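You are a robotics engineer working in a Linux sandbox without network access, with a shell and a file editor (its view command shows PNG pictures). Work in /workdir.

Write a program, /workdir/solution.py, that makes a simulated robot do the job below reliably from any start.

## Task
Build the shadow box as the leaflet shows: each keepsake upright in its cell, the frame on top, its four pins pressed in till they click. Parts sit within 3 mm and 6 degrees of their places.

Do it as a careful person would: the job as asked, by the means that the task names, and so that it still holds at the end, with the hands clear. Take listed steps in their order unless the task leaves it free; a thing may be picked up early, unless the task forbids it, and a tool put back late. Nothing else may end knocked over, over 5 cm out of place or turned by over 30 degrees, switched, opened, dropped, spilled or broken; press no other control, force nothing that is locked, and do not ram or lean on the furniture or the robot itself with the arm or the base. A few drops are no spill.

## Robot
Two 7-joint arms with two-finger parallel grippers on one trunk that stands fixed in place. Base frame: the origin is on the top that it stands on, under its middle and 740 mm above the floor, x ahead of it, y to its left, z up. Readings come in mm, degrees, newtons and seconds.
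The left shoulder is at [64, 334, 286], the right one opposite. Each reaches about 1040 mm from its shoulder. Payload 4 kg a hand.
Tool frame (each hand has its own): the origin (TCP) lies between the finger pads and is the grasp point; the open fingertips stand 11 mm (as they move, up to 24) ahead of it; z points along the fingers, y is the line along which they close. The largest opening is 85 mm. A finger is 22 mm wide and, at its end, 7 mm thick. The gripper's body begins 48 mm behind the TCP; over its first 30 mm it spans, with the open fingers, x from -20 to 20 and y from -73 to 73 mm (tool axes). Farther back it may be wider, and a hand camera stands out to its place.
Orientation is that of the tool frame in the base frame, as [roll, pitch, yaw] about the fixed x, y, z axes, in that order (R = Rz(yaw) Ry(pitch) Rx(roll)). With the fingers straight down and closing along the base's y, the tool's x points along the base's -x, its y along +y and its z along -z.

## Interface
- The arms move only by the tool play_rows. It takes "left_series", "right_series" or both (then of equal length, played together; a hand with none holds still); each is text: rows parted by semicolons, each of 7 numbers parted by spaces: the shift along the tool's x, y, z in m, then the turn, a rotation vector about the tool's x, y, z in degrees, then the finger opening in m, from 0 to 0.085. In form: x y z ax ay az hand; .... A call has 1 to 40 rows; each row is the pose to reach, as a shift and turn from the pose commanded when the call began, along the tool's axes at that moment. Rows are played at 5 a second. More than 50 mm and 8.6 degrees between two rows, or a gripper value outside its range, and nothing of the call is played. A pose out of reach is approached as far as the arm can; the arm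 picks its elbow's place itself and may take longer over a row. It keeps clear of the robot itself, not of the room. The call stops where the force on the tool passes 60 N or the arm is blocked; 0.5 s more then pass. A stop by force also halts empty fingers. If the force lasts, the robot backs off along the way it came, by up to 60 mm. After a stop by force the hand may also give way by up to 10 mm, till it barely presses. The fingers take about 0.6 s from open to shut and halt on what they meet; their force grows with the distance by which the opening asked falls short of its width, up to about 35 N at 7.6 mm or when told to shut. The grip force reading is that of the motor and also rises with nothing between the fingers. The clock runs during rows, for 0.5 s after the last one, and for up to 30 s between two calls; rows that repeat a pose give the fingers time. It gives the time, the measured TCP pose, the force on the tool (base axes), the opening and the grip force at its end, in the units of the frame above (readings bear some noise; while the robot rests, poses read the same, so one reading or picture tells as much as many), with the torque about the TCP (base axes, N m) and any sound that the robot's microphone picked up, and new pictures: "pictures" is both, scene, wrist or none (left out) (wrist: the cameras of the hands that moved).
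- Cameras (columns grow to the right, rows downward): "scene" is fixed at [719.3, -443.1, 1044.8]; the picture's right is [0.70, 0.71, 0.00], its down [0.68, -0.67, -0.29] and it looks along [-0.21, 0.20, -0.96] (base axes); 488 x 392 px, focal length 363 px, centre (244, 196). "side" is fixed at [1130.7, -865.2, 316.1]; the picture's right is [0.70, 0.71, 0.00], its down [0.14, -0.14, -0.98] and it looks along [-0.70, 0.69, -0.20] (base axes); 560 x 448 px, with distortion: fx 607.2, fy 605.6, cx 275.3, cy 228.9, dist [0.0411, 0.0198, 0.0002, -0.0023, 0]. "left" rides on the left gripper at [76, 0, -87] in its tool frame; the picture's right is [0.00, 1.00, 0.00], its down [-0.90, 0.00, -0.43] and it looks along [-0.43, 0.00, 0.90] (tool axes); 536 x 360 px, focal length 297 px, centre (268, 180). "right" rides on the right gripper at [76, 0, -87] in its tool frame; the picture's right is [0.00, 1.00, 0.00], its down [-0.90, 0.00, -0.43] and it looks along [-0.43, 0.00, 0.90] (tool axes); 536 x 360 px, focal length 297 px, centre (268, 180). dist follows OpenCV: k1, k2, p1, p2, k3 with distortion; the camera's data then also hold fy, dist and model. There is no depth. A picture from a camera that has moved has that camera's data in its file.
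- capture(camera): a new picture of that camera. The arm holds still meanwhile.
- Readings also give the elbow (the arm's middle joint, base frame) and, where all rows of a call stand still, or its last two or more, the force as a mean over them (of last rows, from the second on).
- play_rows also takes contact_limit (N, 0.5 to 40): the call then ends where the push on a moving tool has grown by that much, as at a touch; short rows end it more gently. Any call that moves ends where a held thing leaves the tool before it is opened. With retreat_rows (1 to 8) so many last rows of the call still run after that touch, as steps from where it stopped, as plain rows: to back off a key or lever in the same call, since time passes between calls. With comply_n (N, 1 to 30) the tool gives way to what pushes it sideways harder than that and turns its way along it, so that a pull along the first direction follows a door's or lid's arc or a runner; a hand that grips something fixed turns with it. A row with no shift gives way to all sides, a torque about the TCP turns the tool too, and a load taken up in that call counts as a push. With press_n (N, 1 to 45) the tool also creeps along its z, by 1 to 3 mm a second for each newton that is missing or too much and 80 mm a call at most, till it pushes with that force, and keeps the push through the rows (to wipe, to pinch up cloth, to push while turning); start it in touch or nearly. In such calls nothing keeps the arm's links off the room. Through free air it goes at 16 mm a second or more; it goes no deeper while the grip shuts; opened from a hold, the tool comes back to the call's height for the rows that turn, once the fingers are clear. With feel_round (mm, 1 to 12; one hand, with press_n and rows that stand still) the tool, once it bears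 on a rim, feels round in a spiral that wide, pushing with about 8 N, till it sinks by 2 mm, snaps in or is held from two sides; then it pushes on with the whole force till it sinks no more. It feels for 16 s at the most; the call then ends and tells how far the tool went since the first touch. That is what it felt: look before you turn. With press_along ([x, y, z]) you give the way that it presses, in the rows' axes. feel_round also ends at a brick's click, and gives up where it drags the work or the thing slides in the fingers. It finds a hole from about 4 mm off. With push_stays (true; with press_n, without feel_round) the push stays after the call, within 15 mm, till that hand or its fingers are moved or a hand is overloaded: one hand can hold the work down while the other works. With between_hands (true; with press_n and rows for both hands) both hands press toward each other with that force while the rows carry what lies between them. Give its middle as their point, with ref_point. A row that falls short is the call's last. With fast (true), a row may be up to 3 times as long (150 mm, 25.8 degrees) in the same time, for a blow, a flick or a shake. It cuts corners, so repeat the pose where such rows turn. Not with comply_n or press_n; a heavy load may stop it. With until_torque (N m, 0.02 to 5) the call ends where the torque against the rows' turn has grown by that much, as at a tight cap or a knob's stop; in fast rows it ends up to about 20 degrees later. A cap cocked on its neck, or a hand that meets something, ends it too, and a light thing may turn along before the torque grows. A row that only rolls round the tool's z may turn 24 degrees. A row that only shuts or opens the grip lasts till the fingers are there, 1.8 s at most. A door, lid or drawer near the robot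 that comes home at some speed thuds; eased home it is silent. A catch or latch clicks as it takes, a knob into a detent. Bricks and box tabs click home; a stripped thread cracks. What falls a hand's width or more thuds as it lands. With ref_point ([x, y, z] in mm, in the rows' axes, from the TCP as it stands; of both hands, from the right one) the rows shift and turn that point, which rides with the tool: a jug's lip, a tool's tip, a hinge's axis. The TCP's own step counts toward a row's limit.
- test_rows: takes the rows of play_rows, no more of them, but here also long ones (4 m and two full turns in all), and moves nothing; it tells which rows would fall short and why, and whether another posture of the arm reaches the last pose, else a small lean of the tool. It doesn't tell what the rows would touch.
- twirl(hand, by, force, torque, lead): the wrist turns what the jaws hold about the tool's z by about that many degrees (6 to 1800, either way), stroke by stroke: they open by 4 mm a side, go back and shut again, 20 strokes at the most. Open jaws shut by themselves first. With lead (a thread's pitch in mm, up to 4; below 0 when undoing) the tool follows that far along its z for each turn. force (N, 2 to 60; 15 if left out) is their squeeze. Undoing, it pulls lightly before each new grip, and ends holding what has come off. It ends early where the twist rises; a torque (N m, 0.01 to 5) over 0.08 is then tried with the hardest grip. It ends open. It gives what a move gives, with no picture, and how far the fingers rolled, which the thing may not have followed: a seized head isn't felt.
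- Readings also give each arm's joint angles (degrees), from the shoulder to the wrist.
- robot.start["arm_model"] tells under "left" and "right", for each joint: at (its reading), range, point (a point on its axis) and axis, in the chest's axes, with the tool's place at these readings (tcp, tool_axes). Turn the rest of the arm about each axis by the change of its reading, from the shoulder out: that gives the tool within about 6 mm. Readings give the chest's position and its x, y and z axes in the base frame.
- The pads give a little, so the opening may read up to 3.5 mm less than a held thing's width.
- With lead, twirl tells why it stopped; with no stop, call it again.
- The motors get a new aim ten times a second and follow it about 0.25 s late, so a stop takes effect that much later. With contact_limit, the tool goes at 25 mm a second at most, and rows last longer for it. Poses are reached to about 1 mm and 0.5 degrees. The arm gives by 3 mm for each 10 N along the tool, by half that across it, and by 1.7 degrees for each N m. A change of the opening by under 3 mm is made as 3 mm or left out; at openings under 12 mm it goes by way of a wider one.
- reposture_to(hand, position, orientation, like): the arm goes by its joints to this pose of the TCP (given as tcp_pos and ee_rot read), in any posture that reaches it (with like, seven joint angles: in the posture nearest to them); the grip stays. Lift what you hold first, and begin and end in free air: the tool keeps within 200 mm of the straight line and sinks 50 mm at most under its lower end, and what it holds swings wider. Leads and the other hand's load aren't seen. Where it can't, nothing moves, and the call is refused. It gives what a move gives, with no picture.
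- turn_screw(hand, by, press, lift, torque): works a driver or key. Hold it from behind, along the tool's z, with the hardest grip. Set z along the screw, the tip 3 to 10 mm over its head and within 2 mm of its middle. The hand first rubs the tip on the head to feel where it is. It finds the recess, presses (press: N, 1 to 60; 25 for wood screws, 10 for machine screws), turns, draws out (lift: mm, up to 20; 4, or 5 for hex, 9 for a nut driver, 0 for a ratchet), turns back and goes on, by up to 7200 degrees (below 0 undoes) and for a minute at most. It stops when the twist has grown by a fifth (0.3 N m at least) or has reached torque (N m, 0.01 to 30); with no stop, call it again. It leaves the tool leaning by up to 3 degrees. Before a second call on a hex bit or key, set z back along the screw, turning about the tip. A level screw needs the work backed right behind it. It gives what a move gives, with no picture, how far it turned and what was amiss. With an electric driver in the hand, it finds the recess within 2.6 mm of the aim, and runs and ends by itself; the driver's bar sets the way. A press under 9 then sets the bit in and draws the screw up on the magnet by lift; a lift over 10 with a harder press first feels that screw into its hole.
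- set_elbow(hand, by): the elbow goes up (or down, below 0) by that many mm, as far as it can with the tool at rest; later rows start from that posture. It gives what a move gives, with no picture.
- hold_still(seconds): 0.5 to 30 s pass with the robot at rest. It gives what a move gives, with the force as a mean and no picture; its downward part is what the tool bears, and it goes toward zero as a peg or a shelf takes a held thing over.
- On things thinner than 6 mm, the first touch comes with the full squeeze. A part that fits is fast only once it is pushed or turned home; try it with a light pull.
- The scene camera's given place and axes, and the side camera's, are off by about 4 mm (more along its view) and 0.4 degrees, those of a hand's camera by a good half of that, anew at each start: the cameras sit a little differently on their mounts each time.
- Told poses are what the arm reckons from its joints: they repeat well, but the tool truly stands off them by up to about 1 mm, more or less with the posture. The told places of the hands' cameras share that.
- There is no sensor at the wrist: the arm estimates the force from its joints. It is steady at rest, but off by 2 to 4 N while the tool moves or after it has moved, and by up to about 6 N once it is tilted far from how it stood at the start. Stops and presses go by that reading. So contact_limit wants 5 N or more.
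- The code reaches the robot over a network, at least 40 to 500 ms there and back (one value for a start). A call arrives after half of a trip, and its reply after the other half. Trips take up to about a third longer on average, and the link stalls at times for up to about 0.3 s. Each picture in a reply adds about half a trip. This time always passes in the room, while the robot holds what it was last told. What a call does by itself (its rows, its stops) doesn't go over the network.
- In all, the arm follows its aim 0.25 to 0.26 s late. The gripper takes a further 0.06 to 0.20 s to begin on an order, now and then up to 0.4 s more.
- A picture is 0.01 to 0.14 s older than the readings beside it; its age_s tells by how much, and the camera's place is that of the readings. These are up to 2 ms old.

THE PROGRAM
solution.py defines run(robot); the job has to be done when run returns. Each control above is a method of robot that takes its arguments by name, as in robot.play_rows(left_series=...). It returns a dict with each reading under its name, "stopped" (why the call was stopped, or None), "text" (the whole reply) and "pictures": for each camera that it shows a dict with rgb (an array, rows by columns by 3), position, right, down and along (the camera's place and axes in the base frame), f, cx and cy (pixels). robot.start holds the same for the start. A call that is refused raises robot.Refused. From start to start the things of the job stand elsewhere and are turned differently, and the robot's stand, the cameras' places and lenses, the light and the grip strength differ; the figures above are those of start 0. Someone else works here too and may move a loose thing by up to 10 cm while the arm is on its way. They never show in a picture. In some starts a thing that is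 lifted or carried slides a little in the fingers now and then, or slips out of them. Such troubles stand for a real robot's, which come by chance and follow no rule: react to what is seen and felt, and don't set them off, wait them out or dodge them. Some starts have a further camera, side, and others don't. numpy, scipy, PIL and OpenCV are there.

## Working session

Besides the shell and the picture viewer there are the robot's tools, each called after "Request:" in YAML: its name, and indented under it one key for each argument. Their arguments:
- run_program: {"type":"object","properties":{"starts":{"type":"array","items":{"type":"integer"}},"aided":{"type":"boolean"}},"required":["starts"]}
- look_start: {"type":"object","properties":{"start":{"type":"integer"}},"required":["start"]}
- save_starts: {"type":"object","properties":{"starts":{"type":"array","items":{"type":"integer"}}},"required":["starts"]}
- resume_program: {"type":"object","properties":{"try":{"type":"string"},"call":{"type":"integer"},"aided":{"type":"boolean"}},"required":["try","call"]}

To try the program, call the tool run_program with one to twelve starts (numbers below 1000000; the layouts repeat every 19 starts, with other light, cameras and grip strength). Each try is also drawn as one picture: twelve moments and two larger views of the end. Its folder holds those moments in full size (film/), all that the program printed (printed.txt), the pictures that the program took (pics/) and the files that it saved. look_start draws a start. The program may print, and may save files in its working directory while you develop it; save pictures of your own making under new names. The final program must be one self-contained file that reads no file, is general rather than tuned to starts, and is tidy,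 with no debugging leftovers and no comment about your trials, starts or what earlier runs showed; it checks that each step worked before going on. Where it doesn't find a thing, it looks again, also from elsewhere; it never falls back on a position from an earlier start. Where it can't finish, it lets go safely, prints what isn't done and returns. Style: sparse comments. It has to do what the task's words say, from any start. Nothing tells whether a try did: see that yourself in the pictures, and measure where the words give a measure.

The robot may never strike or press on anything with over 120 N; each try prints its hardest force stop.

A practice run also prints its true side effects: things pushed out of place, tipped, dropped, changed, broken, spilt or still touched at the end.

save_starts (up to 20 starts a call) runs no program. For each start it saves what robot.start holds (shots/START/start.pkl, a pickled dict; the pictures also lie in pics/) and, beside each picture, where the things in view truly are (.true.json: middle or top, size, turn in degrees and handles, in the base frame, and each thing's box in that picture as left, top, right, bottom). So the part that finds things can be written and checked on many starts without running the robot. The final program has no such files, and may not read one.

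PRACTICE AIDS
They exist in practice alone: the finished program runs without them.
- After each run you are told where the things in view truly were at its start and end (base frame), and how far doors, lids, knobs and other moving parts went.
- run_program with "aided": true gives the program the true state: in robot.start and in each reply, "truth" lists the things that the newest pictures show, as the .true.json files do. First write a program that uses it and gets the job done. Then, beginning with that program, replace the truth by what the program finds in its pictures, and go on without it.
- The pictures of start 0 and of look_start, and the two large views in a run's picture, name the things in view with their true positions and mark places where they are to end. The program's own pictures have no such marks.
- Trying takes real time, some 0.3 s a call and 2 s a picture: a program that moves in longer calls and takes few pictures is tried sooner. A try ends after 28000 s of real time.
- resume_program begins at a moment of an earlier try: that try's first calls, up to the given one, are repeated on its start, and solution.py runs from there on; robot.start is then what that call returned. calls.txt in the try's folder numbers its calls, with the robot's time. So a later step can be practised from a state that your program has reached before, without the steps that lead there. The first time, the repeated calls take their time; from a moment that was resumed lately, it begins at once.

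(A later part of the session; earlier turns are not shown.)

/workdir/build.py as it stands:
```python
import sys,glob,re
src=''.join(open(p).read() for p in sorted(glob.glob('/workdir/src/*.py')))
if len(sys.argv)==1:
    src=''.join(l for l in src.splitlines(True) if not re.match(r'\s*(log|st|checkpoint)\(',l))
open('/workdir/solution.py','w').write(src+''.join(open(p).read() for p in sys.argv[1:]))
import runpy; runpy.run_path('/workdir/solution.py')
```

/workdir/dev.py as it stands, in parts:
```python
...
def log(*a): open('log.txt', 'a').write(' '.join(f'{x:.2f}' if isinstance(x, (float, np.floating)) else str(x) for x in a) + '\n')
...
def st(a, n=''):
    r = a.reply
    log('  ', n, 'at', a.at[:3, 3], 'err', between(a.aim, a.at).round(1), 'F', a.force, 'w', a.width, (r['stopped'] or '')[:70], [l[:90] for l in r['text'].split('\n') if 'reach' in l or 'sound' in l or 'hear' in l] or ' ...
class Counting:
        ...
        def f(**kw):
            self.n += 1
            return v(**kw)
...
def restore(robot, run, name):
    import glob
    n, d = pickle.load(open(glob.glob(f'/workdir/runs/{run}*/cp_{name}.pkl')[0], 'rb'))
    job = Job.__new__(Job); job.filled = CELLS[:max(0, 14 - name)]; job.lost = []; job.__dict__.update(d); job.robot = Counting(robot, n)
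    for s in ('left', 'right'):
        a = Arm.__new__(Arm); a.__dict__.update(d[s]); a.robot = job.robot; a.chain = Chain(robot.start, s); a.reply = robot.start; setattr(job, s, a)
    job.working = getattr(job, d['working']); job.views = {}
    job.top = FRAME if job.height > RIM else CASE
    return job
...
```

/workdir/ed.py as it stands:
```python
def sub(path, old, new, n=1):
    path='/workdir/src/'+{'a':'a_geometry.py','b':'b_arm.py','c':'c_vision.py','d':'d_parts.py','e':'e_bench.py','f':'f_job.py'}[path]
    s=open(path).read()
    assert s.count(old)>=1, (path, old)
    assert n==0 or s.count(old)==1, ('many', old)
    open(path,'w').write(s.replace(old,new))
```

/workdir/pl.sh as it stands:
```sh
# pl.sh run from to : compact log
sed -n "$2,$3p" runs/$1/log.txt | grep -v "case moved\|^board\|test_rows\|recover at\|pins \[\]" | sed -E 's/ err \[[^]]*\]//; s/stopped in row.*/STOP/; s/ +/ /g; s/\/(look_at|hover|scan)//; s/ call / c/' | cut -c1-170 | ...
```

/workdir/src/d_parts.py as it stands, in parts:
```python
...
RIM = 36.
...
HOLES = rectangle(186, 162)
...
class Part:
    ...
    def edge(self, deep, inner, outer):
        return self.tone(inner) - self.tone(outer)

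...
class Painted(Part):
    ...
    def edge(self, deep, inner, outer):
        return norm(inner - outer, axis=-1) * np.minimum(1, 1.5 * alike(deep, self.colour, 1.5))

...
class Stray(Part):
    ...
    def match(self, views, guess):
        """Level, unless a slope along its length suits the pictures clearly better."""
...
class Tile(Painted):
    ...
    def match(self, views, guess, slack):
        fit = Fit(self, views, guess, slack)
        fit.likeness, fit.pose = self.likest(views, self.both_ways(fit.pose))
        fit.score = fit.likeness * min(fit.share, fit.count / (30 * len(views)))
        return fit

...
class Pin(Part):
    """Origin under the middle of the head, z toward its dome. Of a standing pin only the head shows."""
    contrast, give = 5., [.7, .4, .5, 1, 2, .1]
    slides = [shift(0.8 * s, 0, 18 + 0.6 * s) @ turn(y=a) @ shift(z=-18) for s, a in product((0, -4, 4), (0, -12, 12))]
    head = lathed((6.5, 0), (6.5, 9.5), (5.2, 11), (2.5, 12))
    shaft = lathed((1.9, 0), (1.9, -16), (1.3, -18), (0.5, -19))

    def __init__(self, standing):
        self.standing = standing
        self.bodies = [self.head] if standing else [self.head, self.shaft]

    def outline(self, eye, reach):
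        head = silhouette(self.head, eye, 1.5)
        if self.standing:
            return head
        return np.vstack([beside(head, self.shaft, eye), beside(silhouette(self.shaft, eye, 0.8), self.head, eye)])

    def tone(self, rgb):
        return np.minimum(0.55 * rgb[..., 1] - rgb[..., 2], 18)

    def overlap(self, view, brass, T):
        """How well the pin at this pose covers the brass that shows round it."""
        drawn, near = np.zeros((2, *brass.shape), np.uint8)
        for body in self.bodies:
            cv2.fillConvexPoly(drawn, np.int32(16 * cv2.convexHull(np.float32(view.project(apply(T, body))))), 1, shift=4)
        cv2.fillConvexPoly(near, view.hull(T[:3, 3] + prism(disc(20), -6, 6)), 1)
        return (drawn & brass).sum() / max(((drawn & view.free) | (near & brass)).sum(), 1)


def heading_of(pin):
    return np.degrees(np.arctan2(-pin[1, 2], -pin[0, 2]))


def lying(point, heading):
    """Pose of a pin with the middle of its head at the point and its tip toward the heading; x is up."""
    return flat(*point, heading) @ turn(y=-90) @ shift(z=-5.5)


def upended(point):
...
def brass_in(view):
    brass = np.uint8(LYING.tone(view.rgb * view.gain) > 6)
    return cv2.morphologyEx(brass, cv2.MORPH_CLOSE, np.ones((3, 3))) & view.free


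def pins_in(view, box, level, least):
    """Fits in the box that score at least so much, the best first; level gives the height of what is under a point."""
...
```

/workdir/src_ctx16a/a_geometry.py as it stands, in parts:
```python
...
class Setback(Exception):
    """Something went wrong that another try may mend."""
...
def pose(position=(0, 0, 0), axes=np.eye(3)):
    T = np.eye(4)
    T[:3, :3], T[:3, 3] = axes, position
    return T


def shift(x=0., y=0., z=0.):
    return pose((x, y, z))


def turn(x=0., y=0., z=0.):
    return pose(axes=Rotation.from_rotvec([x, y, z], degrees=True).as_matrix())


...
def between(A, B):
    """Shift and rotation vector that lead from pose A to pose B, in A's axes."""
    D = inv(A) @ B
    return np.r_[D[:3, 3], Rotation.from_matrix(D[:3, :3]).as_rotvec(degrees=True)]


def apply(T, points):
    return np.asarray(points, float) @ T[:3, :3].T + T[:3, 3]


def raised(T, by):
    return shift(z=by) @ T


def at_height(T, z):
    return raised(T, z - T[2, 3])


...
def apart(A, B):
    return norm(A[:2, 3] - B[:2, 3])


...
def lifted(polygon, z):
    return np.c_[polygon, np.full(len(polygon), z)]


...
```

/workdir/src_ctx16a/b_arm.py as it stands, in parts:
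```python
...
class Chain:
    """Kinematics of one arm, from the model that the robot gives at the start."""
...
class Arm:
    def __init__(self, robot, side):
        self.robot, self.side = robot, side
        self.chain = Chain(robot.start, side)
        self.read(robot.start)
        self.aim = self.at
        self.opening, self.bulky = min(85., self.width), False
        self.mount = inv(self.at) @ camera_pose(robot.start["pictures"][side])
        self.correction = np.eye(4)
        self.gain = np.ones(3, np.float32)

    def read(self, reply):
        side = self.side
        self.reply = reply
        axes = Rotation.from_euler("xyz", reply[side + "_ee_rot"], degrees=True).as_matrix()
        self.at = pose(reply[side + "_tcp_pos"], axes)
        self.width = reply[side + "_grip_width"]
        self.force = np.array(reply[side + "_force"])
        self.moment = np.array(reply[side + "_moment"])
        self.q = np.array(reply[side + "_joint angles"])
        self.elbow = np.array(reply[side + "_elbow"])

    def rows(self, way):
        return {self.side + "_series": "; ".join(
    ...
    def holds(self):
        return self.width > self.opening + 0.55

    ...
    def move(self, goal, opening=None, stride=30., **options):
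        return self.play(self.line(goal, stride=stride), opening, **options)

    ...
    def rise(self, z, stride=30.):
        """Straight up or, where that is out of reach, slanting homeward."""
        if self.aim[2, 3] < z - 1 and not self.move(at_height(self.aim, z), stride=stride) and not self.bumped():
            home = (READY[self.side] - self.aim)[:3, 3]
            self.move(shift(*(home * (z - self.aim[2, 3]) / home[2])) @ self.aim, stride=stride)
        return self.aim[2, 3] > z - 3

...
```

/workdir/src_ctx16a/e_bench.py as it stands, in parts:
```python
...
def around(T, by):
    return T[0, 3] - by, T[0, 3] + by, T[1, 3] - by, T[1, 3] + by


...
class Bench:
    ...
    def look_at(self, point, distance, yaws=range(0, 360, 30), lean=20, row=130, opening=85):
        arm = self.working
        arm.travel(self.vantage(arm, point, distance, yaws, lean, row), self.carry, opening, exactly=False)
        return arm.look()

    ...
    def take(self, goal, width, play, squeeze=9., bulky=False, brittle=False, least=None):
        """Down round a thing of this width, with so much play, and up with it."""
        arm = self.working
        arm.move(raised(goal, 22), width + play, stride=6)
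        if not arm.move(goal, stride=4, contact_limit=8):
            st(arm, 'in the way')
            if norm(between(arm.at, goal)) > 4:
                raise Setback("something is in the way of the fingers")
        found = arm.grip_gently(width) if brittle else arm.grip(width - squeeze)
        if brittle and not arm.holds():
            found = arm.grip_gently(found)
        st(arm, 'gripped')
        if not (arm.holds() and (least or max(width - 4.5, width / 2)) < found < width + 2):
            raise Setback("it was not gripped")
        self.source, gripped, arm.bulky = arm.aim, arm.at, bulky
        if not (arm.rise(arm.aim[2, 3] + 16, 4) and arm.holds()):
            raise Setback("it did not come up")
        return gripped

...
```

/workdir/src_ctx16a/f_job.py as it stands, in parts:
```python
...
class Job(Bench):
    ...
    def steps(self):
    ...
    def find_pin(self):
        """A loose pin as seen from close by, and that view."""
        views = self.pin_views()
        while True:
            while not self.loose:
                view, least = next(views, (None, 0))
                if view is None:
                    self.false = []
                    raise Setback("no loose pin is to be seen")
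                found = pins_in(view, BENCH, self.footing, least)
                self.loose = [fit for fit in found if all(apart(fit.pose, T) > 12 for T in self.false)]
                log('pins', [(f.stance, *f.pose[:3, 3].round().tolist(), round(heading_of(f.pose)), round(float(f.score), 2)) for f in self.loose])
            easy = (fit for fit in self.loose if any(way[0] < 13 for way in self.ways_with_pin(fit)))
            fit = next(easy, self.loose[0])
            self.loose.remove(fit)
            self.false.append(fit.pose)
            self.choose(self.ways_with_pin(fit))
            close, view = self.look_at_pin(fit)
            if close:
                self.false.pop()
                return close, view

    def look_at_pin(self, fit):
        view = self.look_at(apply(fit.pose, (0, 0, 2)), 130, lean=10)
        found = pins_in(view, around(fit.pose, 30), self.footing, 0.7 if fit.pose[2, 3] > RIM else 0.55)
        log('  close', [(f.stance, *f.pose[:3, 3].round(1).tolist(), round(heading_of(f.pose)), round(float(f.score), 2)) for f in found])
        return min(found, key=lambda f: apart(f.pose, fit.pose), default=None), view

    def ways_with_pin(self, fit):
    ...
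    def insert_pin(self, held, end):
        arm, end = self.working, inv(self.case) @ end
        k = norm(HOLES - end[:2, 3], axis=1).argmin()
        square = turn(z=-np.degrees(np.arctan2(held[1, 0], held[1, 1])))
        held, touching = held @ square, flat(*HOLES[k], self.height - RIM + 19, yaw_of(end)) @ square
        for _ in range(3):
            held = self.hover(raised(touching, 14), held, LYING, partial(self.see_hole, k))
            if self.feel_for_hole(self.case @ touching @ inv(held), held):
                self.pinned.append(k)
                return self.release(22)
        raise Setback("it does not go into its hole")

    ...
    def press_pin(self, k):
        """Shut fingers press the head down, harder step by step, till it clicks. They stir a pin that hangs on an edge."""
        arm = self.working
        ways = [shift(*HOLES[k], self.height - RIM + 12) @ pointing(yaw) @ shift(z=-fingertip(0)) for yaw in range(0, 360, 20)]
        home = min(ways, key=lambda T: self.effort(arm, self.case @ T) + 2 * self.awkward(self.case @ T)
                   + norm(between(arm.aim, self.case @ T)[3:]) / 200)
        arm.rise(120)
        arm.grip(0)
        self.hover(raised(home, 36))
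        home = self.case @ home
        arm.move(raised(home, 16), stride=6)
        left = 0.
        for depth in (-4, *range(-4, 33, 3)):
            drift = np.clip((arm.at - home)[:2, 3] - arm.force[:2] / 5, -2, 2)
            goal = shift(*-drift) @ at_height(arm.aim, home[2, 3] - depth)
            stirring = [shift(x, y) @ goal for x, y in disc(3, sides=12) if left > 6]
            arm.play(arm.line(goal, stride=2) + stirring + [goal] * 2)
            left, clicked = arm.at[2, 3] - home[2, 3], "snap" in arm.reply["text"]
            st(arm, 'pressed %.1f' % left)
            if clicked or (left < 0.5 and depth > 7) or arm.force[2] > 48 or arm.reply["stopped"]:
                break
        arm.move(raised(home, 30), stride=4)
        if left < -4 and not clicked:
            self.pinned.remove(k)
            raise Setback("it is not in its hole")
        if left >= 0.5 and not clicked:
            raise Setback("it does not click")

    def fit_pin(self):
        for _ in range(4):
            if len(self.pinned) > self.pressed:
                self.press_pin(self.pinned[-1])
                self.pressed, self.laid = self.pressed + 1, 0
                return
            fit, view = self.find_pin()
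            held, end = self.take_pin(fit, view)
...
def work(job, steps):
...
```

```bash
cd /workdir && grep -n "pressed\|STEP pin\|SETBACK" runs/093_start125/log.txt | sed -E 's/ err \[[^]]*\]//' | cut -c1-150 | tail -42; echo; grep -n "pressed\|STEP pin\|SETBACK" runs/131_start137/log.txt | sed -E 's/ err \[[^]]*\]//' | cut -c1-150 | tail -16
```

```text
115:SETBACK the lighthouse it does not sit in the fingers as it should 
224:SETBACK the bottle it slipped out of the fingers 
311:SETBACK the frame it slipped out of the fingers 
347:   pressed 7.3 at [555.4 -77.1  91.5] F [-2.3  0.8  5.9] w 0.00  
348:   pressed 5.6 at [554.3 -77.2  89.8] F [-2.4  0.8  5.5] w 0.00  
349:   pressed 5.6 at [554.7 -77.   89.8] F [-2.9  1.   8.9] w 0.00  
350:   pressed 5.1 at [554.8 -76.8  89.3] F [-2.9  0.5 12.8] w 0.00  
351:   pressed 4.1 at [554.6 -77.4  88.3] F [-2.3 -0.2 16.3] w 0.00  
352:   pressed 3.6 at [555.1 -77.2  87.8] F [-2.6 -0.4 20.5] w 0.00  
353:   pressed -1.3 at [553.5 -77.5  82.9] F [-4.5 -0.7 16.9] w 0.00  ['heard: snap']
363:SETBACK a pin something is in the way of the fingers 
410:   pressed 6.1 at [ 395.2 -105.4   90.3] F [-2.2  1.4  5.5] w 0.00  
411:   pressed 5.3 at [ 396.2 -105.7   89.5] F [-2.  -1.2  3.9] w 0.00  
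412:   pressed 4.9 at [ 395.9 -105.6   89.1] F [-1.7 -1.3  9.7] w 0.00  
413:   pressed 4.0 at [ 395.5 -105.3   88.2] F [-1.6 -1.9 13.1] w 0.00  
414:   pressed 0.0 at [ 396.  -105.8   84.2] F [-1.3 -1.4 11.4] w 0.00  ['heard: snap']
455:   pressed 6.8 at [ 589.3 -260.2   91.3] F [-2.   2.2  6.4] w 0.00  
456:   pressed 5.0 at [ 588.1 -261.2   89.5] F [-1.5  0.6  3.2] w 0.00  
457:   pressed 4.9 at [ 588.2 -260.5   89.4] F [-2.5  0.3  6.7] w 0.00  
458:   pressed 4.2 at [ 589.2 -260.3   88.7] F [-3.1 -1.5 10.7] w 0.00  
459:   pressed 3.2 at [ 588.7 -260.8   87.7] F [-3.2 -1.7 13.9] w 0.00  
460:   pressed 0.0 at [ 588.  -260.8   84.5] F [-1.6 -1.1 13.2] w 0.00  
495:   pressed 5.7 at [ 426.9 -287.8   90.2] F [-1.7  2.   4.2] w 0.00  
496:   pressed 5.7 at [ 426.5 -288.2   90.2] F [-1.1  2.9  3. ] w 0.00  
497:   pressed 4.5 at [ 426.7 -287.9   89. ] F [-1.9  2.6  8.2] w 0.00  
498:   pressed 3.3 at [ 427.  -287.6   87.8] F [-3.1  2.  12.6] w 0.00  
499:   pressed -0.7 at [ 426.3 -287.7   83.8] F [-0.1  3.2 11.9] w 0.00  ['heard: snap']

478:   pressed 1.0 at [ 580.9 -362.6   84.5] F [0.9 1.6 6.8] w 0.00  
479:   pressed 1.2 at [ 581.3 -362.8   84.7] F [ 1.7  0.6 11.6] w 0.00  
480:   pressed 1.0 at [ 581.3 -363.2   84.5] F [ 1.2  0.4 14.2] w 0.00  
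481:   pressed 0.9 at [ 581.1 -363.1   84.4] F [ 2.3 -1.1 18.6] w 0.00  
482:   pressed 0.9 at [ 581.1 -363.1   84.4] F [ 2.1 -0.4 23.4] w 0.00  
483:   pressed 0.9 at [ 581.1 -363.    84.4] F [ 1.1 -1.2 28.6] w 0.00  
484:   pressed 0.8 at [ 581.1 -363.    84.3] F [ 0.5 -0.5 33.4] w 0.00  
485:   pressed 0.8 at [ 581.  -363.    84.3] F [ 1.4 -0.6 37. ] w 0.00  
486:   pressed 0.7 at [ 580.9 -362.9   84.2] F [ 2.  -0.9 41.4] w 0.00  
487:   pressed 0.7 at [ 580.9 -362.9   84.2] F [ 1.8 -0.2 46.3] w 0.00  
488:   pressed 0.5 at [ 581.1 -362.7   84. ] F [ 1.8 -1.1 49.5] w 0.00  
521:   pressed 6.0 at [ 393.8 -366.3   89.5] F [1.1 2.3 6.2] w 0.00  
522:   pressed 6.0 at [ 393.8 -366.3   89.5] F [1.1 2.3 6.1] w 0.00  
523:   pressed 5.2 at [ 394.3 -366.1   88.7] F [-0.5  1.6 10.7] w 0.00  
524:   pressed 4.0 at [ 393.9 -366.3   87.5] F [-1.2  1.7 15.1] w 0.00  
525:   pressed 0.2 at [ 393.4 -366.    83.7] F [ 0.3  0.2 11.4] w 0.00  ['heard: snap']
```

```bash
cd /workdir && python3 - <<'EOF'
import glob,re,numpy as np
F=[];bad=[]
for d in sorted(sum((glob.glob(f'runs/{r}_*') for r in ('085','090','093','131')),[])):
    L=open(d+'/log.txt').read().split('\n')
    seq=[]
    for l in L+['STEP']:
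        m=re.match(r'\s+pressed (-?[\d.]+) at.* F \[(.*?)\]',l)
        if m: seq.append((float(m[1]),float(m[2].split()[2]),'snap' in l))
        elif seq and not l.startswith('   '):
            if seq[-1][2]: F.append((seq[-1][0],seq[-1][1],seq[-2][0],seq[-2][1],len(seq)))
            else: print(d[5:],[(a,b) for a,b,c in seq])
            seq=[]
F=np.array(F); print(len(F)); 
for k,n in enumerate(('left','F','left before','F before','n')): print(n,np.percentile(F[:,k],[0,5,25,50,75,95,100]).round(1))
EOF
```

```text
093_start118 [(4.5, 0.6), (4.5, 0.6), (1.2, 0.8), (-1.5, 0.7), (-4.9, -0.1), (-7.8, 0.6)]
093_start120 [(3.9, 1.6), (4.1, 1.4), (0.8, 2.5), (-2.0, -0.3), (-5.1, 1.3), (-7.5, 1.2)]
093_start125 [(6.8, 6.4), (5.0, 3.2), (4.9, 6.7), (4.2, 10.7), (3.2, 13.9), (0.0, 13.2)]
131_start129 [(4.2, 0.6), (4.3, 0.6), (0.6, 1.8), (-2.3, 1.4), (-4.5, 1.2), (-8.0, 1.2)]
131_start137 [(3.7, -0.1), (3.8, -0.1), (1.0, 0.9), (0.7, 5.8), (1.2, 9.3), (0.6, 14.1), (0.6, 18.0), (0.5, 22.9), (0.7, 28.7), (0.6, 33.4), (0.6, 38.9), (0.5, 43.6), (0.5, 47.2), (0.5, 51.7)]
131_start137 [(3.8, -0.5), (4.0, -0.5), (1.1, 0.6), (1.0, 6.8), (1.2, 11.6), (1.0, 14.2), (0.9, 18.6), (0.9, 23.4), (0.9, 28.6), (0.8, 33.4), (0.8, 37.0), (0.7, 41.4), (0.7, 46.3), (0.5, 49.5)]
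172
left [-2.9 -1.4 -1.  -0.8 -0.3  0.2  0.7]
F [ 8.3 10.6 12.5 15.1 17.7 21.3 23.5]
left before [0.5 1.1 3.2 3.6 4.  4.5 5.4]
F before [ 9.  11.6 13.8 16.8 20.5 24.  26.6]
n [5. 5. 6. 6. 7. 8. 9.]
```

```bash
cd /workdir && grep -n "lost" src/*.py; ./pl.sh 131_start137 405 475 | grep -v pressed; grep -n "cp " runs/131_start137/log.txt | tail -5
```

```text
src/e_bench.py:33:        self.planned, self.failed, self.false, self.lost = [], [], [], []
src/e_bench.py:320:            self.lost = [levelled(arm.at @ DOWN, 20)]
src/f_job.py:40:        """Lengths and poses of those that stand in the rack; it looks on till it sees one of this length, or all if one is lost."""
src/f_job.py:48:            if not self.lost and any(n == length for n, _ in standing):
src/f_job.py:60:            yield from self.lost
src/f_job.py:144:        part, T = self.find_stray(k, standing, not racked) if self.lost or not racked else (None, None)
src/f_job.py:145:        self.lost = [T] if part else []
src/f_job.py:154:        self.lost = []
 #92 insert_pin r c587 in hand [-1.57 -0.98 0.42 0.1 0.09 0. ] 1.00 41.00 12.70
 hole [-0.54 1.74] 1.00 12.00
 peck 5.1 at [ 408.5 -218. 75.5] F [ 1.9 1.2 -1.5] w 12.70 
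 in 11.1 at [ 408.3 -217.9 69.5] F [1.4 1.9 1.7] w 12.70 
 cp 2 c603
STEP a pin 1085.80
 plan right 0.00 0.00 13
 #94 look_at_pin r c606 close [('standing', 321.6, -52.2, 31.2, -170, 0.9)]
 plan right 0.01 0.00 13
 #95 take_pin r c628 two views [ 0.04 0.22 -1.09 0.03 0.01 0. ] 0.82
 gripped at [321.2 -52.2 57.5] F [2.7 1.8 0.6] w 12.70 
 #96 insert_pin r c635 in hand [-3.67 -1.02 0.56 -0.36 23.69 0.07] 0.63 34.68 12.70
 hole [-0. 0.] 0.00 0.00
 peck 1.7 at [ 586.8 -368.2 91.2] F [ 1.8 1.8 -2.3] w 12.70 STOP
 peck 1.6 at [ 585.1 -367.6 90.3] F [ 3.2 2.7 -1.5] w 12.70 STOP
 peck 2.6 at [ 583.6 -366.4 88.4] F [4. 0.3 3.7] w 12.70 
 peck 3.9 at [ 587.1 -368.1 87.1] F [3.1 0.4 0.7] w 12.70 
 peck 4.5 at [ 583.1 -368.8 86.5] F [2.7 1.2 1.2] w 12.70 
 peck 4.8 at [ 585.2 -364.7 86.2] F [0.6 3.2 1.5] w 12.70 
 in 13.6 at [ 584.8 -364.3 77.4] F [ 1.8 1.6 -1.1] w 12.70 
SETBACK a pin it does not click 
STEP a pin 1176.40
328:    cp 4 call 461
370:    cp 3 call 531
417:    cp 2 call 603
489:    cp 1 call 696
526:    cp 0 call 764
```

```bash
cd /workdir && sed -n 1,220p src/f_job.py
```

```text
# ---------------------------------------------------------------- the job

class Job(Bench):

    def __init__(self, robot):
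        super().__init__(robot)
        self.rack, self.lengthwise, self.filled = None, 0., []
        self.pressed = self.laid = 0

    def steps(self):
        return [("finding the case", self.begin),
                ("setting up the left camera", partial(self.calibrate, self.left)),
                ("setting up the right camera", partial(self.calibrate, self.right)),
                ("finding the kit", self.survey),
                *((f"a {size} divider", partial(self.fit_divider, k)) for k, size in enumerate(("long", "long", "short", "short"))),
                *(("the " + tile.name, partial(self.fit_tile, tile, cell)) for tile, cell in zip(TILES, CELLS)),
                ("the frame", self.fit_frame),
                *(("a pin", self.fit_pin) for _ in HOLES)]

    def begin(self):
        self.left.move(at_height(self.left.aim, 380))
        self.left.reposture(PARKED["left"])
        self.right.reposture(READY["right"])
        self.working = self.right
        self.find_case()
        self.find_board([self.views[0], self.views[1]])

    def survey(self):
        list(self.scan([k for k in range(4) if k not in self.views]))
        self.find_board([self.views[0], self.views[1]])
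        racks = search(RACK, [self.views[2], self.views[3]], BENCH, RACK_TOP - 8, 2., range(-90, 90, 3))
        self.rack = np.median([T[:3, 3] for T in racks], 0)
        log('rack', self.rack)

    # ---- dividers

    def find_dividers(self, length):
        """Lengths and poses of those that stand in the rack; it looks on till it sees one of this length, or all if one is lost."""
        standing = []
        for yaw, distance in ((270, 220), (90, 220), (270, 320), (90, 320)):
            view = self.look_at(self.rack, distance, [yaw], -3, 150)
            self.mask(view, self.rack)
            standing += [(n, T) for n, T in standing_dividers(view, around(shift(*self.rack), distance / 2))
                         if not covers(Box(self.case, 99, 87), T[:3, 3])]
            log('dividers', [(n, info(T)) for n, T in standing])
            if not self.lost and any(n == length for n, _ in standing):
                break
        return standing

    def find_stray(self, k, standing, anywhere):
        """Looks for a divider outside the rack and its grooves: where one was last let go and, if asked, all over."""
        def strays(views, box):
            for view, body in product(views, known):
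                view.hide(body, margin=2)
            return strays_in(views, box, SLOTS[k][0])

        def places():
            yield from self.lost
            for view in self.scan() if anywhere else ():
                yield from (fit.pose for fit in strays([view], BENCH)[:2] if fit.score > 0.25)

        tried = []
        frame = FRAME.spot(next(self.scan([3])), BENCH, [27])
        self.look_at_case(300)
        known = [apply(frame.pose, body) for body in FRAME.bodies if frame.score > 0.4]
        known += [apply(T, Divider(n).bodies[0]) for n, T in standing + [(n, self.case @ raised(S, WALL - RIM)) for n, S in SLOTS[:k]]]
        for T in places():
            if all(apart(T, other) > 40 for other in tried):
                tried.append(T)
                self.use(self.right)
                views = [self.look_at(T[:3, 3], 230, yaw_of(T) + np.add(side, (0, -20, 20)), 0, 150) for side in (90, -90)]
                fit = strays(views, around(T, 140))[0]
                log('  stray', info(T), '->', info(fit.pose), fit.part.on_edge, fit.score)
                if fit.score > 0.35:
                    return fit.part, fit.part.upright(views, fit.pose)
        return None, None

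    def take_standing(self, part, T, grasp):
        arm = self.working
        T = min((T @ turn(z=a) for a in (0, 180)), key=lambda T: self.effort(arm, T @ grasp))
        arm.travel(raised(T @ grasp, 30), self.carry, 18)
        fit = Fit(part, [arm.look()], T, [1, 2, .1, .1, .1, 1])
        log('  seen', between(T, fit.pose), fit.share, fit.count)
        if fit.share < 0.35:
            raise Setback("it is no longer where it was")
        self.take(fit.pose @ grasp, 3, 15, bulky=True)
        arm.move(raised(arm.aim, 14), stride=6)

    def make_room(self, T, pinch):
        """Shut fingers touch the middle of a flat divider and open there, which eases aside what stands close by.

        Tells how much higher it lies than it was seen.
        """
        arm = self.working
        middle = raised(pinch @ shift((inv(pinch) @ T)[0, 3]), 5.3)
        start = min((middle @ shift(0, y) for y in (0, -3, 3)), key=lambda P: self.clash(raised(P, 2), 8))
        arm.travel(raised(start, 40), self.carry, 0)
        arm.move(raised(start, 10), stride=4, contact_limit=8)
        arm.move(at_height(start, fingertip(0)), stride=1.5, contact_limit=6)
        higher = arm.at[2, 3] - middle[2, 3]
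        st(arm, 'touched %.1f' % higher)
        if higher > 6:
            raise Setback("something is in the way of the fingers")
        for opening in (12, 20, 28, 38):
            arm.move(raised(middle, higher + 2), opening)
            st(arm, 'spread')
        arm.move(raised(middle, higher + 40), 34, stride=8)
        return higher

    def take_flat(self, part, T, grasp, standing):
        """The right hand lifts the divider by its edges and passes it to the left, which takes it by its faces."""
        left, right = self.left, self.right
        others, options = [Box(P, n / 2, 3.5) for n, P in standing], []
        for pinch in part.pinches():
            goals = [T @ pinch.pose, PASSING @ pinch.pose]
            cost = pinch.cost + 3 * self.clash(raised(goals[0], 2), 34, others) - goals[0][2, 3] / 8
            options.append((cost + sum(self.effort(right, goal) for goal in goals), right, pinch, goals))
        _, goals = self.choose(options)
        higher = self.make_room(T, goals[0]) if T[2, 3] < 18 else 0
        right.travel(raised(goals[0], higher + 35), 0 if higher else self.carry, 34)
        held = inv(self.take(raised(goals[0], higher), 26, 8, squeeze=6, bulky=True)) @ raised(T, higher)
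        right.travel(goals[1], self.carry)
        taking = right.at @ held @ grasp
        left.travel(taking @ shift(z=-45), 0, 22)
        if not (left.move(taking, stride=5, contact_limit=8) and left.grip(0) > 1.5):
            left.grip(22)
            left.move(taking @ shift(z=-45))
            left.travel(PARKED["left"], exactly=False)
            raise Setback("it was not passed to the left hand")
        st(left, 'passed')
        right.grip(40)
        right.move(right.aim @ shift(z=-60))
        self.source, left.bulky, right.bulky = self.case @ shift(0, 81, 26) @ grasp, True, False
        self.use(left)

    def take_divider(self, k, grasp):
        """One that has strayed comes first, as it may be in the way, unless it lies at the foot of its twin."""
        self.use(self.right)
        length = SLOTS[k][0]
        standing = self.find_dividers(length)
        racked = [T for n, T in standing if n == length]
        part, T = self.find_stray(k, standing, not racked) if self.lost or not racked else (None, None)
        self.lost = [T] if part else []
        if racked and (not part or T[2, 3] < 18 and min(apart(T, twin) for twin in racked) < 45):
            return self.take_standing(Divider(length, 18), racked[0], grasp)
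        if not part:
            raise Setback("it is not to be seen")
        if part.on_edge:
            self.take_standing(part, T, grasp)
        else:
            self.take_flat(part, T, grasp, standing)
        self.lost = []

    def fit_divider(self, k):
        length, slot = SLOTS[k]
        grasp = shift(length / 2 - 75, 0, -11) @ pointing(180, 20) @ shift(z=-fingertip(3))
        self.take_divider(k, grasp)
        arm, held = self.working, inv(grasp)
        slot = min((slot @ turn(z=a) for a in (0, 180)),
                   key=lambda S: self.effort(arm, self.case @ S @ grasp) + abs(between(arm.aim @ held, self.case @ S)[5]) / 180)
        near, far = (pose(slot[:3, 3] * side, slot[:3, :3]) for side in (3.16, -3.16))
        wall = near if self.effort(arm, self.case @ near @ grasp) < self.effort(arm, self.case @ far @ grasp) + 2 else far
        for attempt in range(8):
            held = self.hover(slot @ shift(-5, 7, 32), self.square_up(held, wall), Divider(length))
            if self.lower_divider(self.case @ slot @ shift(self.lengthwise), held, (-1) ** attempt):
                return self.release(16)
        raise Setback("it does not go into its grooves")

    def square_up(self, held, wall):
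        """Presses the divider flat on a wall of the case, as it may have slid or turned in the fingers."""
        arm = self.working
        self.hover(wall @ shift(z=26 + 18), held)
        if arm.move(self.case @ wall @ shift(z=26 - 12) @ inv(held), stride=3, contact_limit=12):
            raise Setback("it does not come down on the case")
        st(arm, 'on wall %.1f' % ((arm.at @ held)[2, 3] - RIM - 26))
        pressed = raised(arm.aim, -4)
        arm.play([pressed @ shift(z=18) @ turn(y=a) @ shift(z=-18) for a in (0, 2.4, 2.4, -2, -2, 1.5, 1.5, -1, -1, .5, 0, 0)])
        st(arm, 'rocked %.1f' % ((arm.at @ held)[2, 3] - RIM - 26))
        arm.play([raised(arm.at, -0.7)] * 2)
        st(arm, 'eased %.1f' % ((arm.at @ held)[2, 3] - RIM - 26))
        held = inv(arm.at) @ levelled(arm.at @ held, RIM + 26)
        arm.move(raised(arm.aim, 7), stride=4)
        return held

    def lower_divider(self, slot, held, side):
        """Rolled, one bottom edge finds both grooves and draws the loose case into line. False if it came back up."""
        def tool(across, height, roll=0, along=0):
            return slot @ shift(along, side * across, height) @ turn(-side * roll) @ shift(0, -side * 1.5, 26) @ inv(held)

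        def caught():
            """1 or -1 where that end bears on the rim and tips the hand, else 0."""
            pitch = between(arm.aim, arm.at)[4]
            return np.copysign(1, pitch) * (arm.at[2, 3] - arm.aim[2, 3] + 2 * abs(pitch) > 1.4)

        def short_by():
            return (arm.at @ held)[2, 3] - WALL

        arm = self.working
        arm.move(tool(-0.3, 2, 14))
        arm.through([tool(0.3, -1.5, 14), tool(3, -2.2, 14), tool(3, -2.6, 7), tool(2.6, -3.6)], 0.8, 1.5)
        st(arm, 'entered')
        if end := caught():
            self.lengthwise = np.clip(self.lengthwise - end, -2.5, 2.5)
            slot = slot @ shift(-2 * end)
            arm.through([tool(1.5, -3.2), tool(1.5, -3.2, 0, -end), tool(2.6, -3.6)], 0.6, 1.5)
            st(arm, 'entered again')
        if not caught():
            arm.through([tool(1.9, -6)], 0.8, 1.5)
            arm.move(tool(1.9, -31.5), stride=2, contact_limit=8)
            if 1 < short_by() < 5:
                arm.move(tool(1.9, -32.5), stride=1, contact_limit=14)
            st(arm, 'down %.1f' % short_by())
            if short_by() < 1.5:
                return True
        arm.move(at_height(arm.aim, self.carry), stride=4)
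        return False

    # ---- tiles
```

```bash
cd /workdir && cat > e45.py <<'EOF'
from ed import sub
sub('b', '''        self.robot, self.side = robot, side
        self.chain = Chain(robot.start, side)
''', '''        self.robot, self.side, self.clicked = robot, side, False
        self.chain = Chain(robot.start, side)
''')
sub('b', '''        self.moment = np.array(reply[side + "_moment"])
''', '')
sub('b', '''        self.elbow = np.array(reply[side + "_elbow"])
''', '''        self.elbow = np.array(reply[side + "_elbow"])
        self.clicked |= "snap" in reply.get("text", "")
''')
sub('d', '''    slides = [shift(0.8 * s, 0, 18 + 0.6 * s) @ turn(y=a) @ shift(z=-18) for s, a in product((0, -4, 4), (0, -12, 12))]
    head''', '''    head''')
sub('d', '''        return (drawn & brass).sum() / max(((drawn & view.free) | (near & brass)).sum(), 1)
''', '''        return (drawn & brass).sum() / max(((drawn & view.free) | (near & brass)).sum(), 1)

    def in_hand(self, view, held):
        """It may have slid between the pads. One picture hardly shows its lean, so a fit that keeps the lean is preferred."""
        brass, fits = brass_in(view), []
        for slid in (0, -4, 4):
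            fit = super().in_hand(view, shift(0.8 * slid, 0, 0.6 * slid) @ held)
            lean = between(view.tool @ held, fit.pose)[4]
            fit.share = self.overlap(view, brass, fit.pose) - abs(lean) / 100 - abs(slid) / 200
            fits.append(fit)
        return max(fits, key=lambda fit: fit.share)
''')
sub('e', '''        if not (arm.rise(arm.aim[2, 3] + 16, 4) and arm.holds()):''', '''        if not (arm.rise(arm.aim[2, 3] + 16, 4) and arm.holds() and arm.width > found / 2):''')
sub('f', '''            close, view = self.look_at_pin(fit)
            if close:
                self.false.pop()
                return close, view

    def look_at_pin(self, fit):
        view = self.look_at(apply(fit.pose, (0, 0, 2)), 130, lean=10)
        found = pins_in(view, around(fit.pose, 30), self.footing, 0.7 if fit.pose[2, 3] > RIM else 0.55)
        log('  close', [(f.stance, *f.pose[:3, 3].round(1).tolist(), round(heading_of(f.pose)), round(float(f.score), 2)) for f in found])
        return min(found, key=lambda f: apart(f.pose, fit.pose), default=None), view
''', '''            close, view = self.pins_near(fit.pose)
            if close:
                self.false.pop()
                return close[0], view

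    def pins_near(self, T):
        """What a close look shows, the nearest first, and that view."""
        view = self.look_at(apply(T, (0, 0, 2)), 130, lean=10)
        found = pins_in(view, around(T, 30), self.footing, 0.7 if T[2, 3] > RIM else 0.55)
        log('  close', [(f.stance, *f.pose[:3, 3].round(1).tolist(), round(heading_of(f.pose)), round(float(f.score), 2)) for f in found])
        return sorted(found, key=lambda f: apart(f.pose, T)), view
''')
sub('f', '''        arm, end = self.working, inv(self.case) @ end
        k =''', '''        arm, end = self.working, inv(self.case) @ end
        arm.clicked = False
        k =''')
sub('f', '''        """Shut fingers press the head down, harder step by step, till it clicks. They stir a pin that hangs on an edge."""
''', '''        """Shut fingers press the head down, harder step by step, till it clicks. They stir a pin that hangs on an edge.

        False if they come all the way down without a click: then the pin is not in its hole.
        """
''')
sub('f', '''        left = 0.
        for depth in (-4, *range(-4, 33, 3)):''', '''        left = 0.
        for depth in (-4, *range(-4, 33, 3)):''')
sub('f', '''            left, clicked = arm.at[2, 3] - home[2, 3], "snap" in arm.reply["text"]
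            st(arm, 'pressed %.1f' % left)
            if clicked or (left < 0.5 and depth > 7) or arm.force[2] > 48 or arm.reply["stopped"]:
                break
        arm.move(raised(home, 30), stride=4)
        if left < -4 and not clicked:
            self.pinned.remove(k)
            raise Setback("it is not in its hole")
        if left >= 0.5 and not clicked:
            raise Setback("it does not click")

    def fit_pin(self):
        for _ in range(4):
            if len(self.pinned) > self.pressed:
                self.press_pin(self.pinned[-1])
                self.pressed, self.laid = self.pressed + 1, 0
                return
''', '''            left = arm.at[2, 3] - home[2, 3]
            st(arm, 'pressed %.1f' % left)
            if arm.clicked or left < -4 or arm.force[2] > 48 or arm.reply["stopped"]:
                break
        arm.move(raised(home, 30), stride=4)
        if left > 2 and not arm.clicked:
            raise Setback("it does not click")
        return arm.clicked

    def fit_pin(self):
        for _ in range(4):
            if len(self.pinned) > self.pressed:
                if self.press_pin(self.pinned[-1]):
                    self.pressed, self.laid = self.pressed + 1, 0
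                    return
                print("a pin: it is not in its hole")
                log('SETBACK a pin not in its hole')
                self.loose, _ = self.pins_near(at_height(self.case, self.height + 6.5) @ shift(*HOLES[self.pinned.pop()]))
''')
EOF
python3 e45.py && grep -n "moment" src/*.py dev.py; sed -i "s/a = Arm.__new__(Arm); a.__dict__.update(d\[s\])/a = Arm.__new__(Arm); a.clicked = False; a.__dict__.update(d[s])/" dev.py
grep -n "^6[45][0-9] " runs/131_start137/trace.txt | cut -c1-150 | head -30; sed -n 440,450p runs/131_start137/log.txt | cut -c1-150; sed -n 489,492p runs/131_start137/log.txt | cut -c1-100
```

```text
dev.py:25:             ('time', 'tcp_pos', 'ee_rot', 'force', 'moment', 'grip_width', 'grip_force', 'joint angles', 'elbow', 'chest position', 'chest axes', 'stops so far', 'mean force') and 'joints allow' not in l]
478:640 1121.7 right at [ 585.1 -367.6   90.3] rot [179.5, 23.7, -28.7] q [  2.6  59.8  27.7  57.7 -27.6  91.4  -5.8] F [ 3.2  2.7 -1.5] w 12.7 ["stop
479:641 1122.7 right at [ 584.8 -367.3   95.4] rot [179.5, 23.6, -28.7] q [  2.6  59.4  27.7  57.5 -27.5  91.9  -5.9] F [ 1.9  0.8 -4. ] w 12.7 []
480:642 1123.5 right at [ 582.2 -365.2   96.6] rot [179.5, 23.6, -28.7] q [  2.9  58.9  27.7  58.5 -27.4  91.4  -5.9] F [ 1.7  2.1 -1.4] w 12.7 []
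481:643 1126.1 right at [ 583.6 -366.4   88.4] rot [179.6, 23.5, -28.6] q [  2.8  59.5  27.5  58.6 -27.6  90.5  -5.6] F [4.  0.3 3.7] w 12.7 []
482:644 1127.0 right at [ 581.8 -365.6   90.4] rot [179.5, 23.6, -28.7] q [  2.9  59.2  27.4  58.9 -27.4  90.7  -5.7] F [ 2.5 -0.8 -3.4] w 12.7 []
483:645 1128.0 right at [ 585.6 -367.5   96.2] rot [179.5, 23.7, -28.7] q [  2.5  59.4  27.4  57.2 -27.4  92.   -6.1] F [ 1.6  0.1 -2.7] w 12.7 []
484:646 1130.6 right at [ 587.1 -368.1   87.1] rot [179.5, 23.6, -28.7] q [  2.3  60.2  27.2  57.2 -27.5  91.2  -6. ] F [3.1 0.4 0.7] w 12.7 []
485:647 1131.6 right at [ 586.1 -367.8   90.2] rot [179.5, 23.6, -28.7] q [  2.4  59.9  27.2  57.4 -27.4  91.4  -6. ] F [ 1.3  1.7 -3.8] w 12.7 []
486:648 1132.5 right at [ 582.7 -368.4   95.9] rot [179.5, 23.6, -28.7] q [  2.4  59.   27.3  58.1 -27.1  91.5  -5.8] F [ 2.8  1.4 -3.1] w 12.7 []
487:649 1135.1 right at [ 583.1 -368.8   86.5] rot [179.5, 23.7, -28.7] q [  2.4  59.7  27.1  58.4 -27.2  90.6  -5.6] F [2.7 1.2 1.2] w 12.7 []
488:650 1136.1 right at [ 582.7 -368.7   90. ] rot [179.5, 23.7, -28.7] q [  2.4  59.4  27.1  58.4 -27.1  90.9  -5.8] F [ 1.8  0.4 -3.4] w 12.7 []
489:651 1137.1 right at [ 585.1 -364.3   96.3] rot [179.5, 23.6, -28.7] q [  2.6  59.2  27.   57.5 -27.1  91.8  -6.4] F [ 1.7  1.2 -2. ] w 12.7 []
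490:652 1139.7 right at [ 585.2 -364.7   86.2] rot [179.5, 23.7, -28.7] q [  2.5  60.   26.8  57.8 -27.2  90.9  -6.2] F [0.6 3.2 1.5] w 12.7 []
491:653 1141.2 right at [ 584.8 -364.3   77.4] rot [179.5, 23.7, -28.7] q [  2.6  60.5  26.6  58.4 -27.4  89.7  -6.1] F [ 1.8  1.6 -1.1] w 12.7 []
492:654 1142.6 right at [ 584.8 -364.3   77.4] rot [179.5, 23.7, -28.7] q [  2.6  60.5  26.6  58.4 -27.4  89.7  -6.1] F [ 1.9  1.6 -1. ] w 21.7 []
493:655 1144.2 right at [ 585.2 -364.4  103.9] rot [179.5, 23.6, -28.7] q [  2.5  58.7  26.7  57.1 -26.7  92.5  -6.8] F [ 2.1  0.3 -1.8] w 21.7 []
494:656 1145.0 right at [ 584.7 -364.4  119.6] rot [179.4, 23.6, -28.7] q [  2.4  57.5  26.8  56.4 -26.3  94.2  -7.3] F [ 2.8 -0.1 -2.9] w 21.7 []
495:657 1146.4 right at [ 584.7 -364.4  119.8] rot [179.4, 23.7, -28.7] q [  2.4  57.5  26.7  56.3 -26.3  94.3  -7.3] F [ 2.7 -0.1 -2.2] w 0.0 []
496:658 1148.1 right at [ 579.8 -363.2  120.3] rot [-179.9, -0.1, -38.9] q [ 16.9  42.2  35.3  87.6 -27.   58.7 -13.4] F [ 1.5  0.7 -1.4] w 0.0 []
    #95 take_pin r call 628
  two views [ 0.04  0.22 -1.09  0.03  0.01  0.  ] 0.82
   gripped at [321.2 -52.2  57.5] err [-0.5  0.2 -0.5 -0.1  0.1 -0.2] F [2.7 1.8 0.6] w 12.70  
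    #96 insert_pin/hover r call 635
  in hand [-3.67 -1.02  0.56 -0.36 23.69  0.07] 0.63 34.68 12.70
  hole [-0.  0.] 0.00 0.00
  case moved [-0.46 -0.71 -0.01 -0.02] 1.00 35.00 [0.26 0.22 0.07]
   peck 1.7 at [ 586.8 -368.2   91.2] err [ 1.2 -0.1 -0.5  0.  -0.2  0. ] F [ 1.8  1.8 -2.3] w 12.70 stopped in row 10 (right hand): the force on the 
   peck 1.6 at [ 585.1 -367.6   90.3] err [ 0.6  0.2 -0.3  0.  -0.2  0. ] F [ 3.2  2.7 -1.5] w 12.70 stopped in row 10 (right hand): the force on the 
   peck 2.6 at [ 583.6 -366.4   88.4] err [ 0.5 -0.1 -3.9  0.1  0.  -0.1] F [4.  0.3 3.7] w 12.70  
   peck 3.9 at [ 587.1 -368.1   87.1] err [ 0.5 -0.3 -2.5  0.  -0.1  0. ] F [3.1 0.4 0.7] w 12.70  
    cp 1 call 696
STEP a pin 1204.00
    #99 pin_views/scan r call 700
board [ 247.3 -175.4    8.     0.2    0. ] 1.00 157.52
```

```bash
cd /workdir && cat > exp.py <<'EOF'
def run(robot):
    job = restore(robot, '131_start137', 2)
    arm = job.working
    arm.read(robot.start); arm.aim = arm.at; arm.opening = 22
    job.pinned.append(int(norm(apply(job.case, lifted(HOLES, 0))[:, :2] - arm.at[:2, 3], axis=1).argmin()))
    work(job, job.steps()[-2:])
EOF
python3 build.py dev.py exp.py
```

```text
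(no output)
```

Request:
resume_program:
  try: "131_start137"
  call: 655

```text
start 137: the program ran to its end; ended at 1347 s after 140 calls; force stops 0; side effects: none; picture: runs/132_start137/film.png
truly, at the start (base frame, mm): keepsake case middle [494.0, -288.0, 18.0], turned 0.0 degrees; lighthouse tile middle [248.0, -205.0, 19.0], turned -3.0 degrees; star tile middle [503.0, -97.0, 9.0], turned -178.0 degrees; boat tile middle [177.0, -282.0, 18.0], turned 97.0 degrees; compass tile middle [147.0, -110.0, 17.0], turned -112.0 degrees; heart tile middle [342.0, -300.0, 18.0], turned 28.0 degrees; bottle tile middle [195.0, 38.0, 10.0], turned 129.0 degrees; house tile middle [248.0, -282.0, 18.0], turned 1.0 degrees; photo tile middle [333.0, -205.0, 17.0], turned -3.0 degrees; spool tile middle [163.0, -205.0, 20.0], turned 0.0 degrees; long divider middle [736.0, -318.0, 17.0], turned -1.0 degrees; short divider middle [737.0, -252.0, 17.0], turned -1.0 degrees; long divider middle [736.0, -285.0, 17.0], turned -1.0 degrees; short divider middle [737.0, -219.0, 17.0], turned -1.0 degrees; glazed frame middle [740.0, -108.0, 20.0], turned -1.0 degrees; corner pin middle [217.0, -76.0, 15.0], turned 33.0 degrees
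truly, at the end (base frame, mm): keepsake case middle [486.0, -285.0, 18.0], turned 1.0 degrees; lighthouse tile middle [427.0, -235.0, 17.0], turned 1.0 degrees; star tile middle [485.0, -234.0, 15.0], turned 1.0 degrees; boat tile middle [544.0, -234.0, 16.0], turned 1.0 degrees; compass tile middle [427.0, -285.0, 15.0], turned 0.0 degrees; heart tile middle [486.0, -284.0, 16.0], turned 1.0 degrees; bottle tile middle [544.0, -284.0, 16.0], turned 1.0 degrees; house tile middle [429.0, -335.0, 16.0], turned 1.0 degrees; photo tile middle [487.0, -335.0, 15.0], turned 1.0 degrees; spool tile middle [545.0, -334.0, 18.0], turned 1.0 degrees; long divider middle [487.0, -310.0, 19.0], turned 1.0 degrees; short divider middle [516.0, -284.0, 19.0], turned -89.0 degrees; long divider middle [486.0, -259.0, 19.0], turned 1.0 degrees; short divider middle [457.0, -285.0, 19.0], turned -89.0 degrees; glazed frame middle [486.0, -285.0, 41.0], turned 1.0 degrees; corner pin middle [392.0, -205.0, 44.0], turned -72.0 degrees
a pin: it is not in its hole
The shadow box is built.
```

```bash
cd /workdir; ./pl.sh 132_start137 1 200 | grep -v "^ pressed .*[0-9] $" | cut -c1-150; grep -c "heard: snap" runs/132_start137/trace.txt
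```

```text
STEP a pin 1144.20
 #0 press_pin r c607 pressed 2.9 at [ 579.6 -362.8 86.5] F [ 1.4 0.3 -0.8] w 0.00 
SETBACK a pin not in its hole
 #1 pins_near r c624 close [('lying', 575.9, -361.8, 54.2, 150, 0.88)]
 plan right 0.12 0.00 13
 #2 pins_near r c627 close [('lying', 576.0, -361.6, 54.2, 150, 0.89)]
 plan right 0.12 0.00 13
 #3 take_pin r c630 two views [-0.24 0.26 -0.06 -1.22 6.56 0. ] 0.80
 gripped at [ 588.3 -369.8 73.4] F [ 1.7 1.5 -1. ] w 12.70 
 #4 insert_pin r c637 in hand [-1.21 -0.55 0.84 -0.7 1.72 -0. ] 0.91 17.61 12.70
 hole [-0.64 0.63] 1.00 13.00
 peck 5.3 at [ 583.6 -380.7 77.7] F [1.4 1.9 0. ] w 12.70 
 in 10.2 at [ 583.7 -380.7 72.8] F [-0.5 2.2 4.1] w 12.70 
 #5 press_pin r c647 pressed 6.7 at [ 579.2 -363.7 90.2] F [1. 0.3 5. ] w 0.00 
 pressed -0.8 at [ 579. -364.3 82.7] F [ 1.4 1. 17.9] w 0.00 ['heard: snap']
 cp 1 c656
STEP a pin 1228.70
 #6 pin_views r c660pins [('lying', 72.0, -50.0, 6.0, 81, 0.48)]
 plan right 12.45 5.00 31.00
 #7 pins_near r c665 close [('lying', 72.2, -48.8, 6.1, 88, 0.82)]
 plan right 15.14 5.75 31.00
 #8 take_pin r c695 two views [ 0.36 0.09 -0.09 -0.39 1.53 0. ] 0.73
 in the way at [ 83.2 -45. 25.4] F [2.9 1.3 2.1] w 35.90 STOP
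 gripped at [ 83.6 -45. 26.1] F [1.5 3.3 1.5] w 30.80 
 laid at [ 304.5 -200.1 34. ] F [ 0.9 1.1 -0.1] w 30.80 
 plan right 0.90 0.00 13
 #9 pins_near r c708 close [('lying', 301.3, -211.4, 14.7, 151, 0.87)]
 plan right 0.90 0.00 13
 #10 take_pin r c713 two views [-0.53 -0.1 0.08 -0.22 -0.84 0. ] 0.79
 gripped at [ 314.4 -218. 34.6] F [2.1 1.3 2.6] w 12.70 
 #11 insert_pin r c721 in hand [-0.9 -1.08 0.15 -0.04 1.4 -0. ] 0.89 37.15 12.70
 hole [0.23 1.71] 1.00 9.00
 peck 5.5 at [ 398.1 -386.6 75.7] F [ 2.6 1.4 -0.8] w 12.70 
 in 12.2 at [ 398.2 -386.4 69. ] F [3.8 2.4 0.1] w 12.70 
 elbow right [ 4.3 36.1 44.2 113.6 -43.7 69.9 18.8]
 #12 press_pin r c734 pressed 6.2 at [ 394.7 -366. 89.8] F [-0.3 0.8 5.5] w 0.00 
 pressed -0.9 at [ 393.3 -366.7 82.7] F [-0.9 0.5 13.6] w 0.00 ['heard: snap']
 cp 0 c741
2
```

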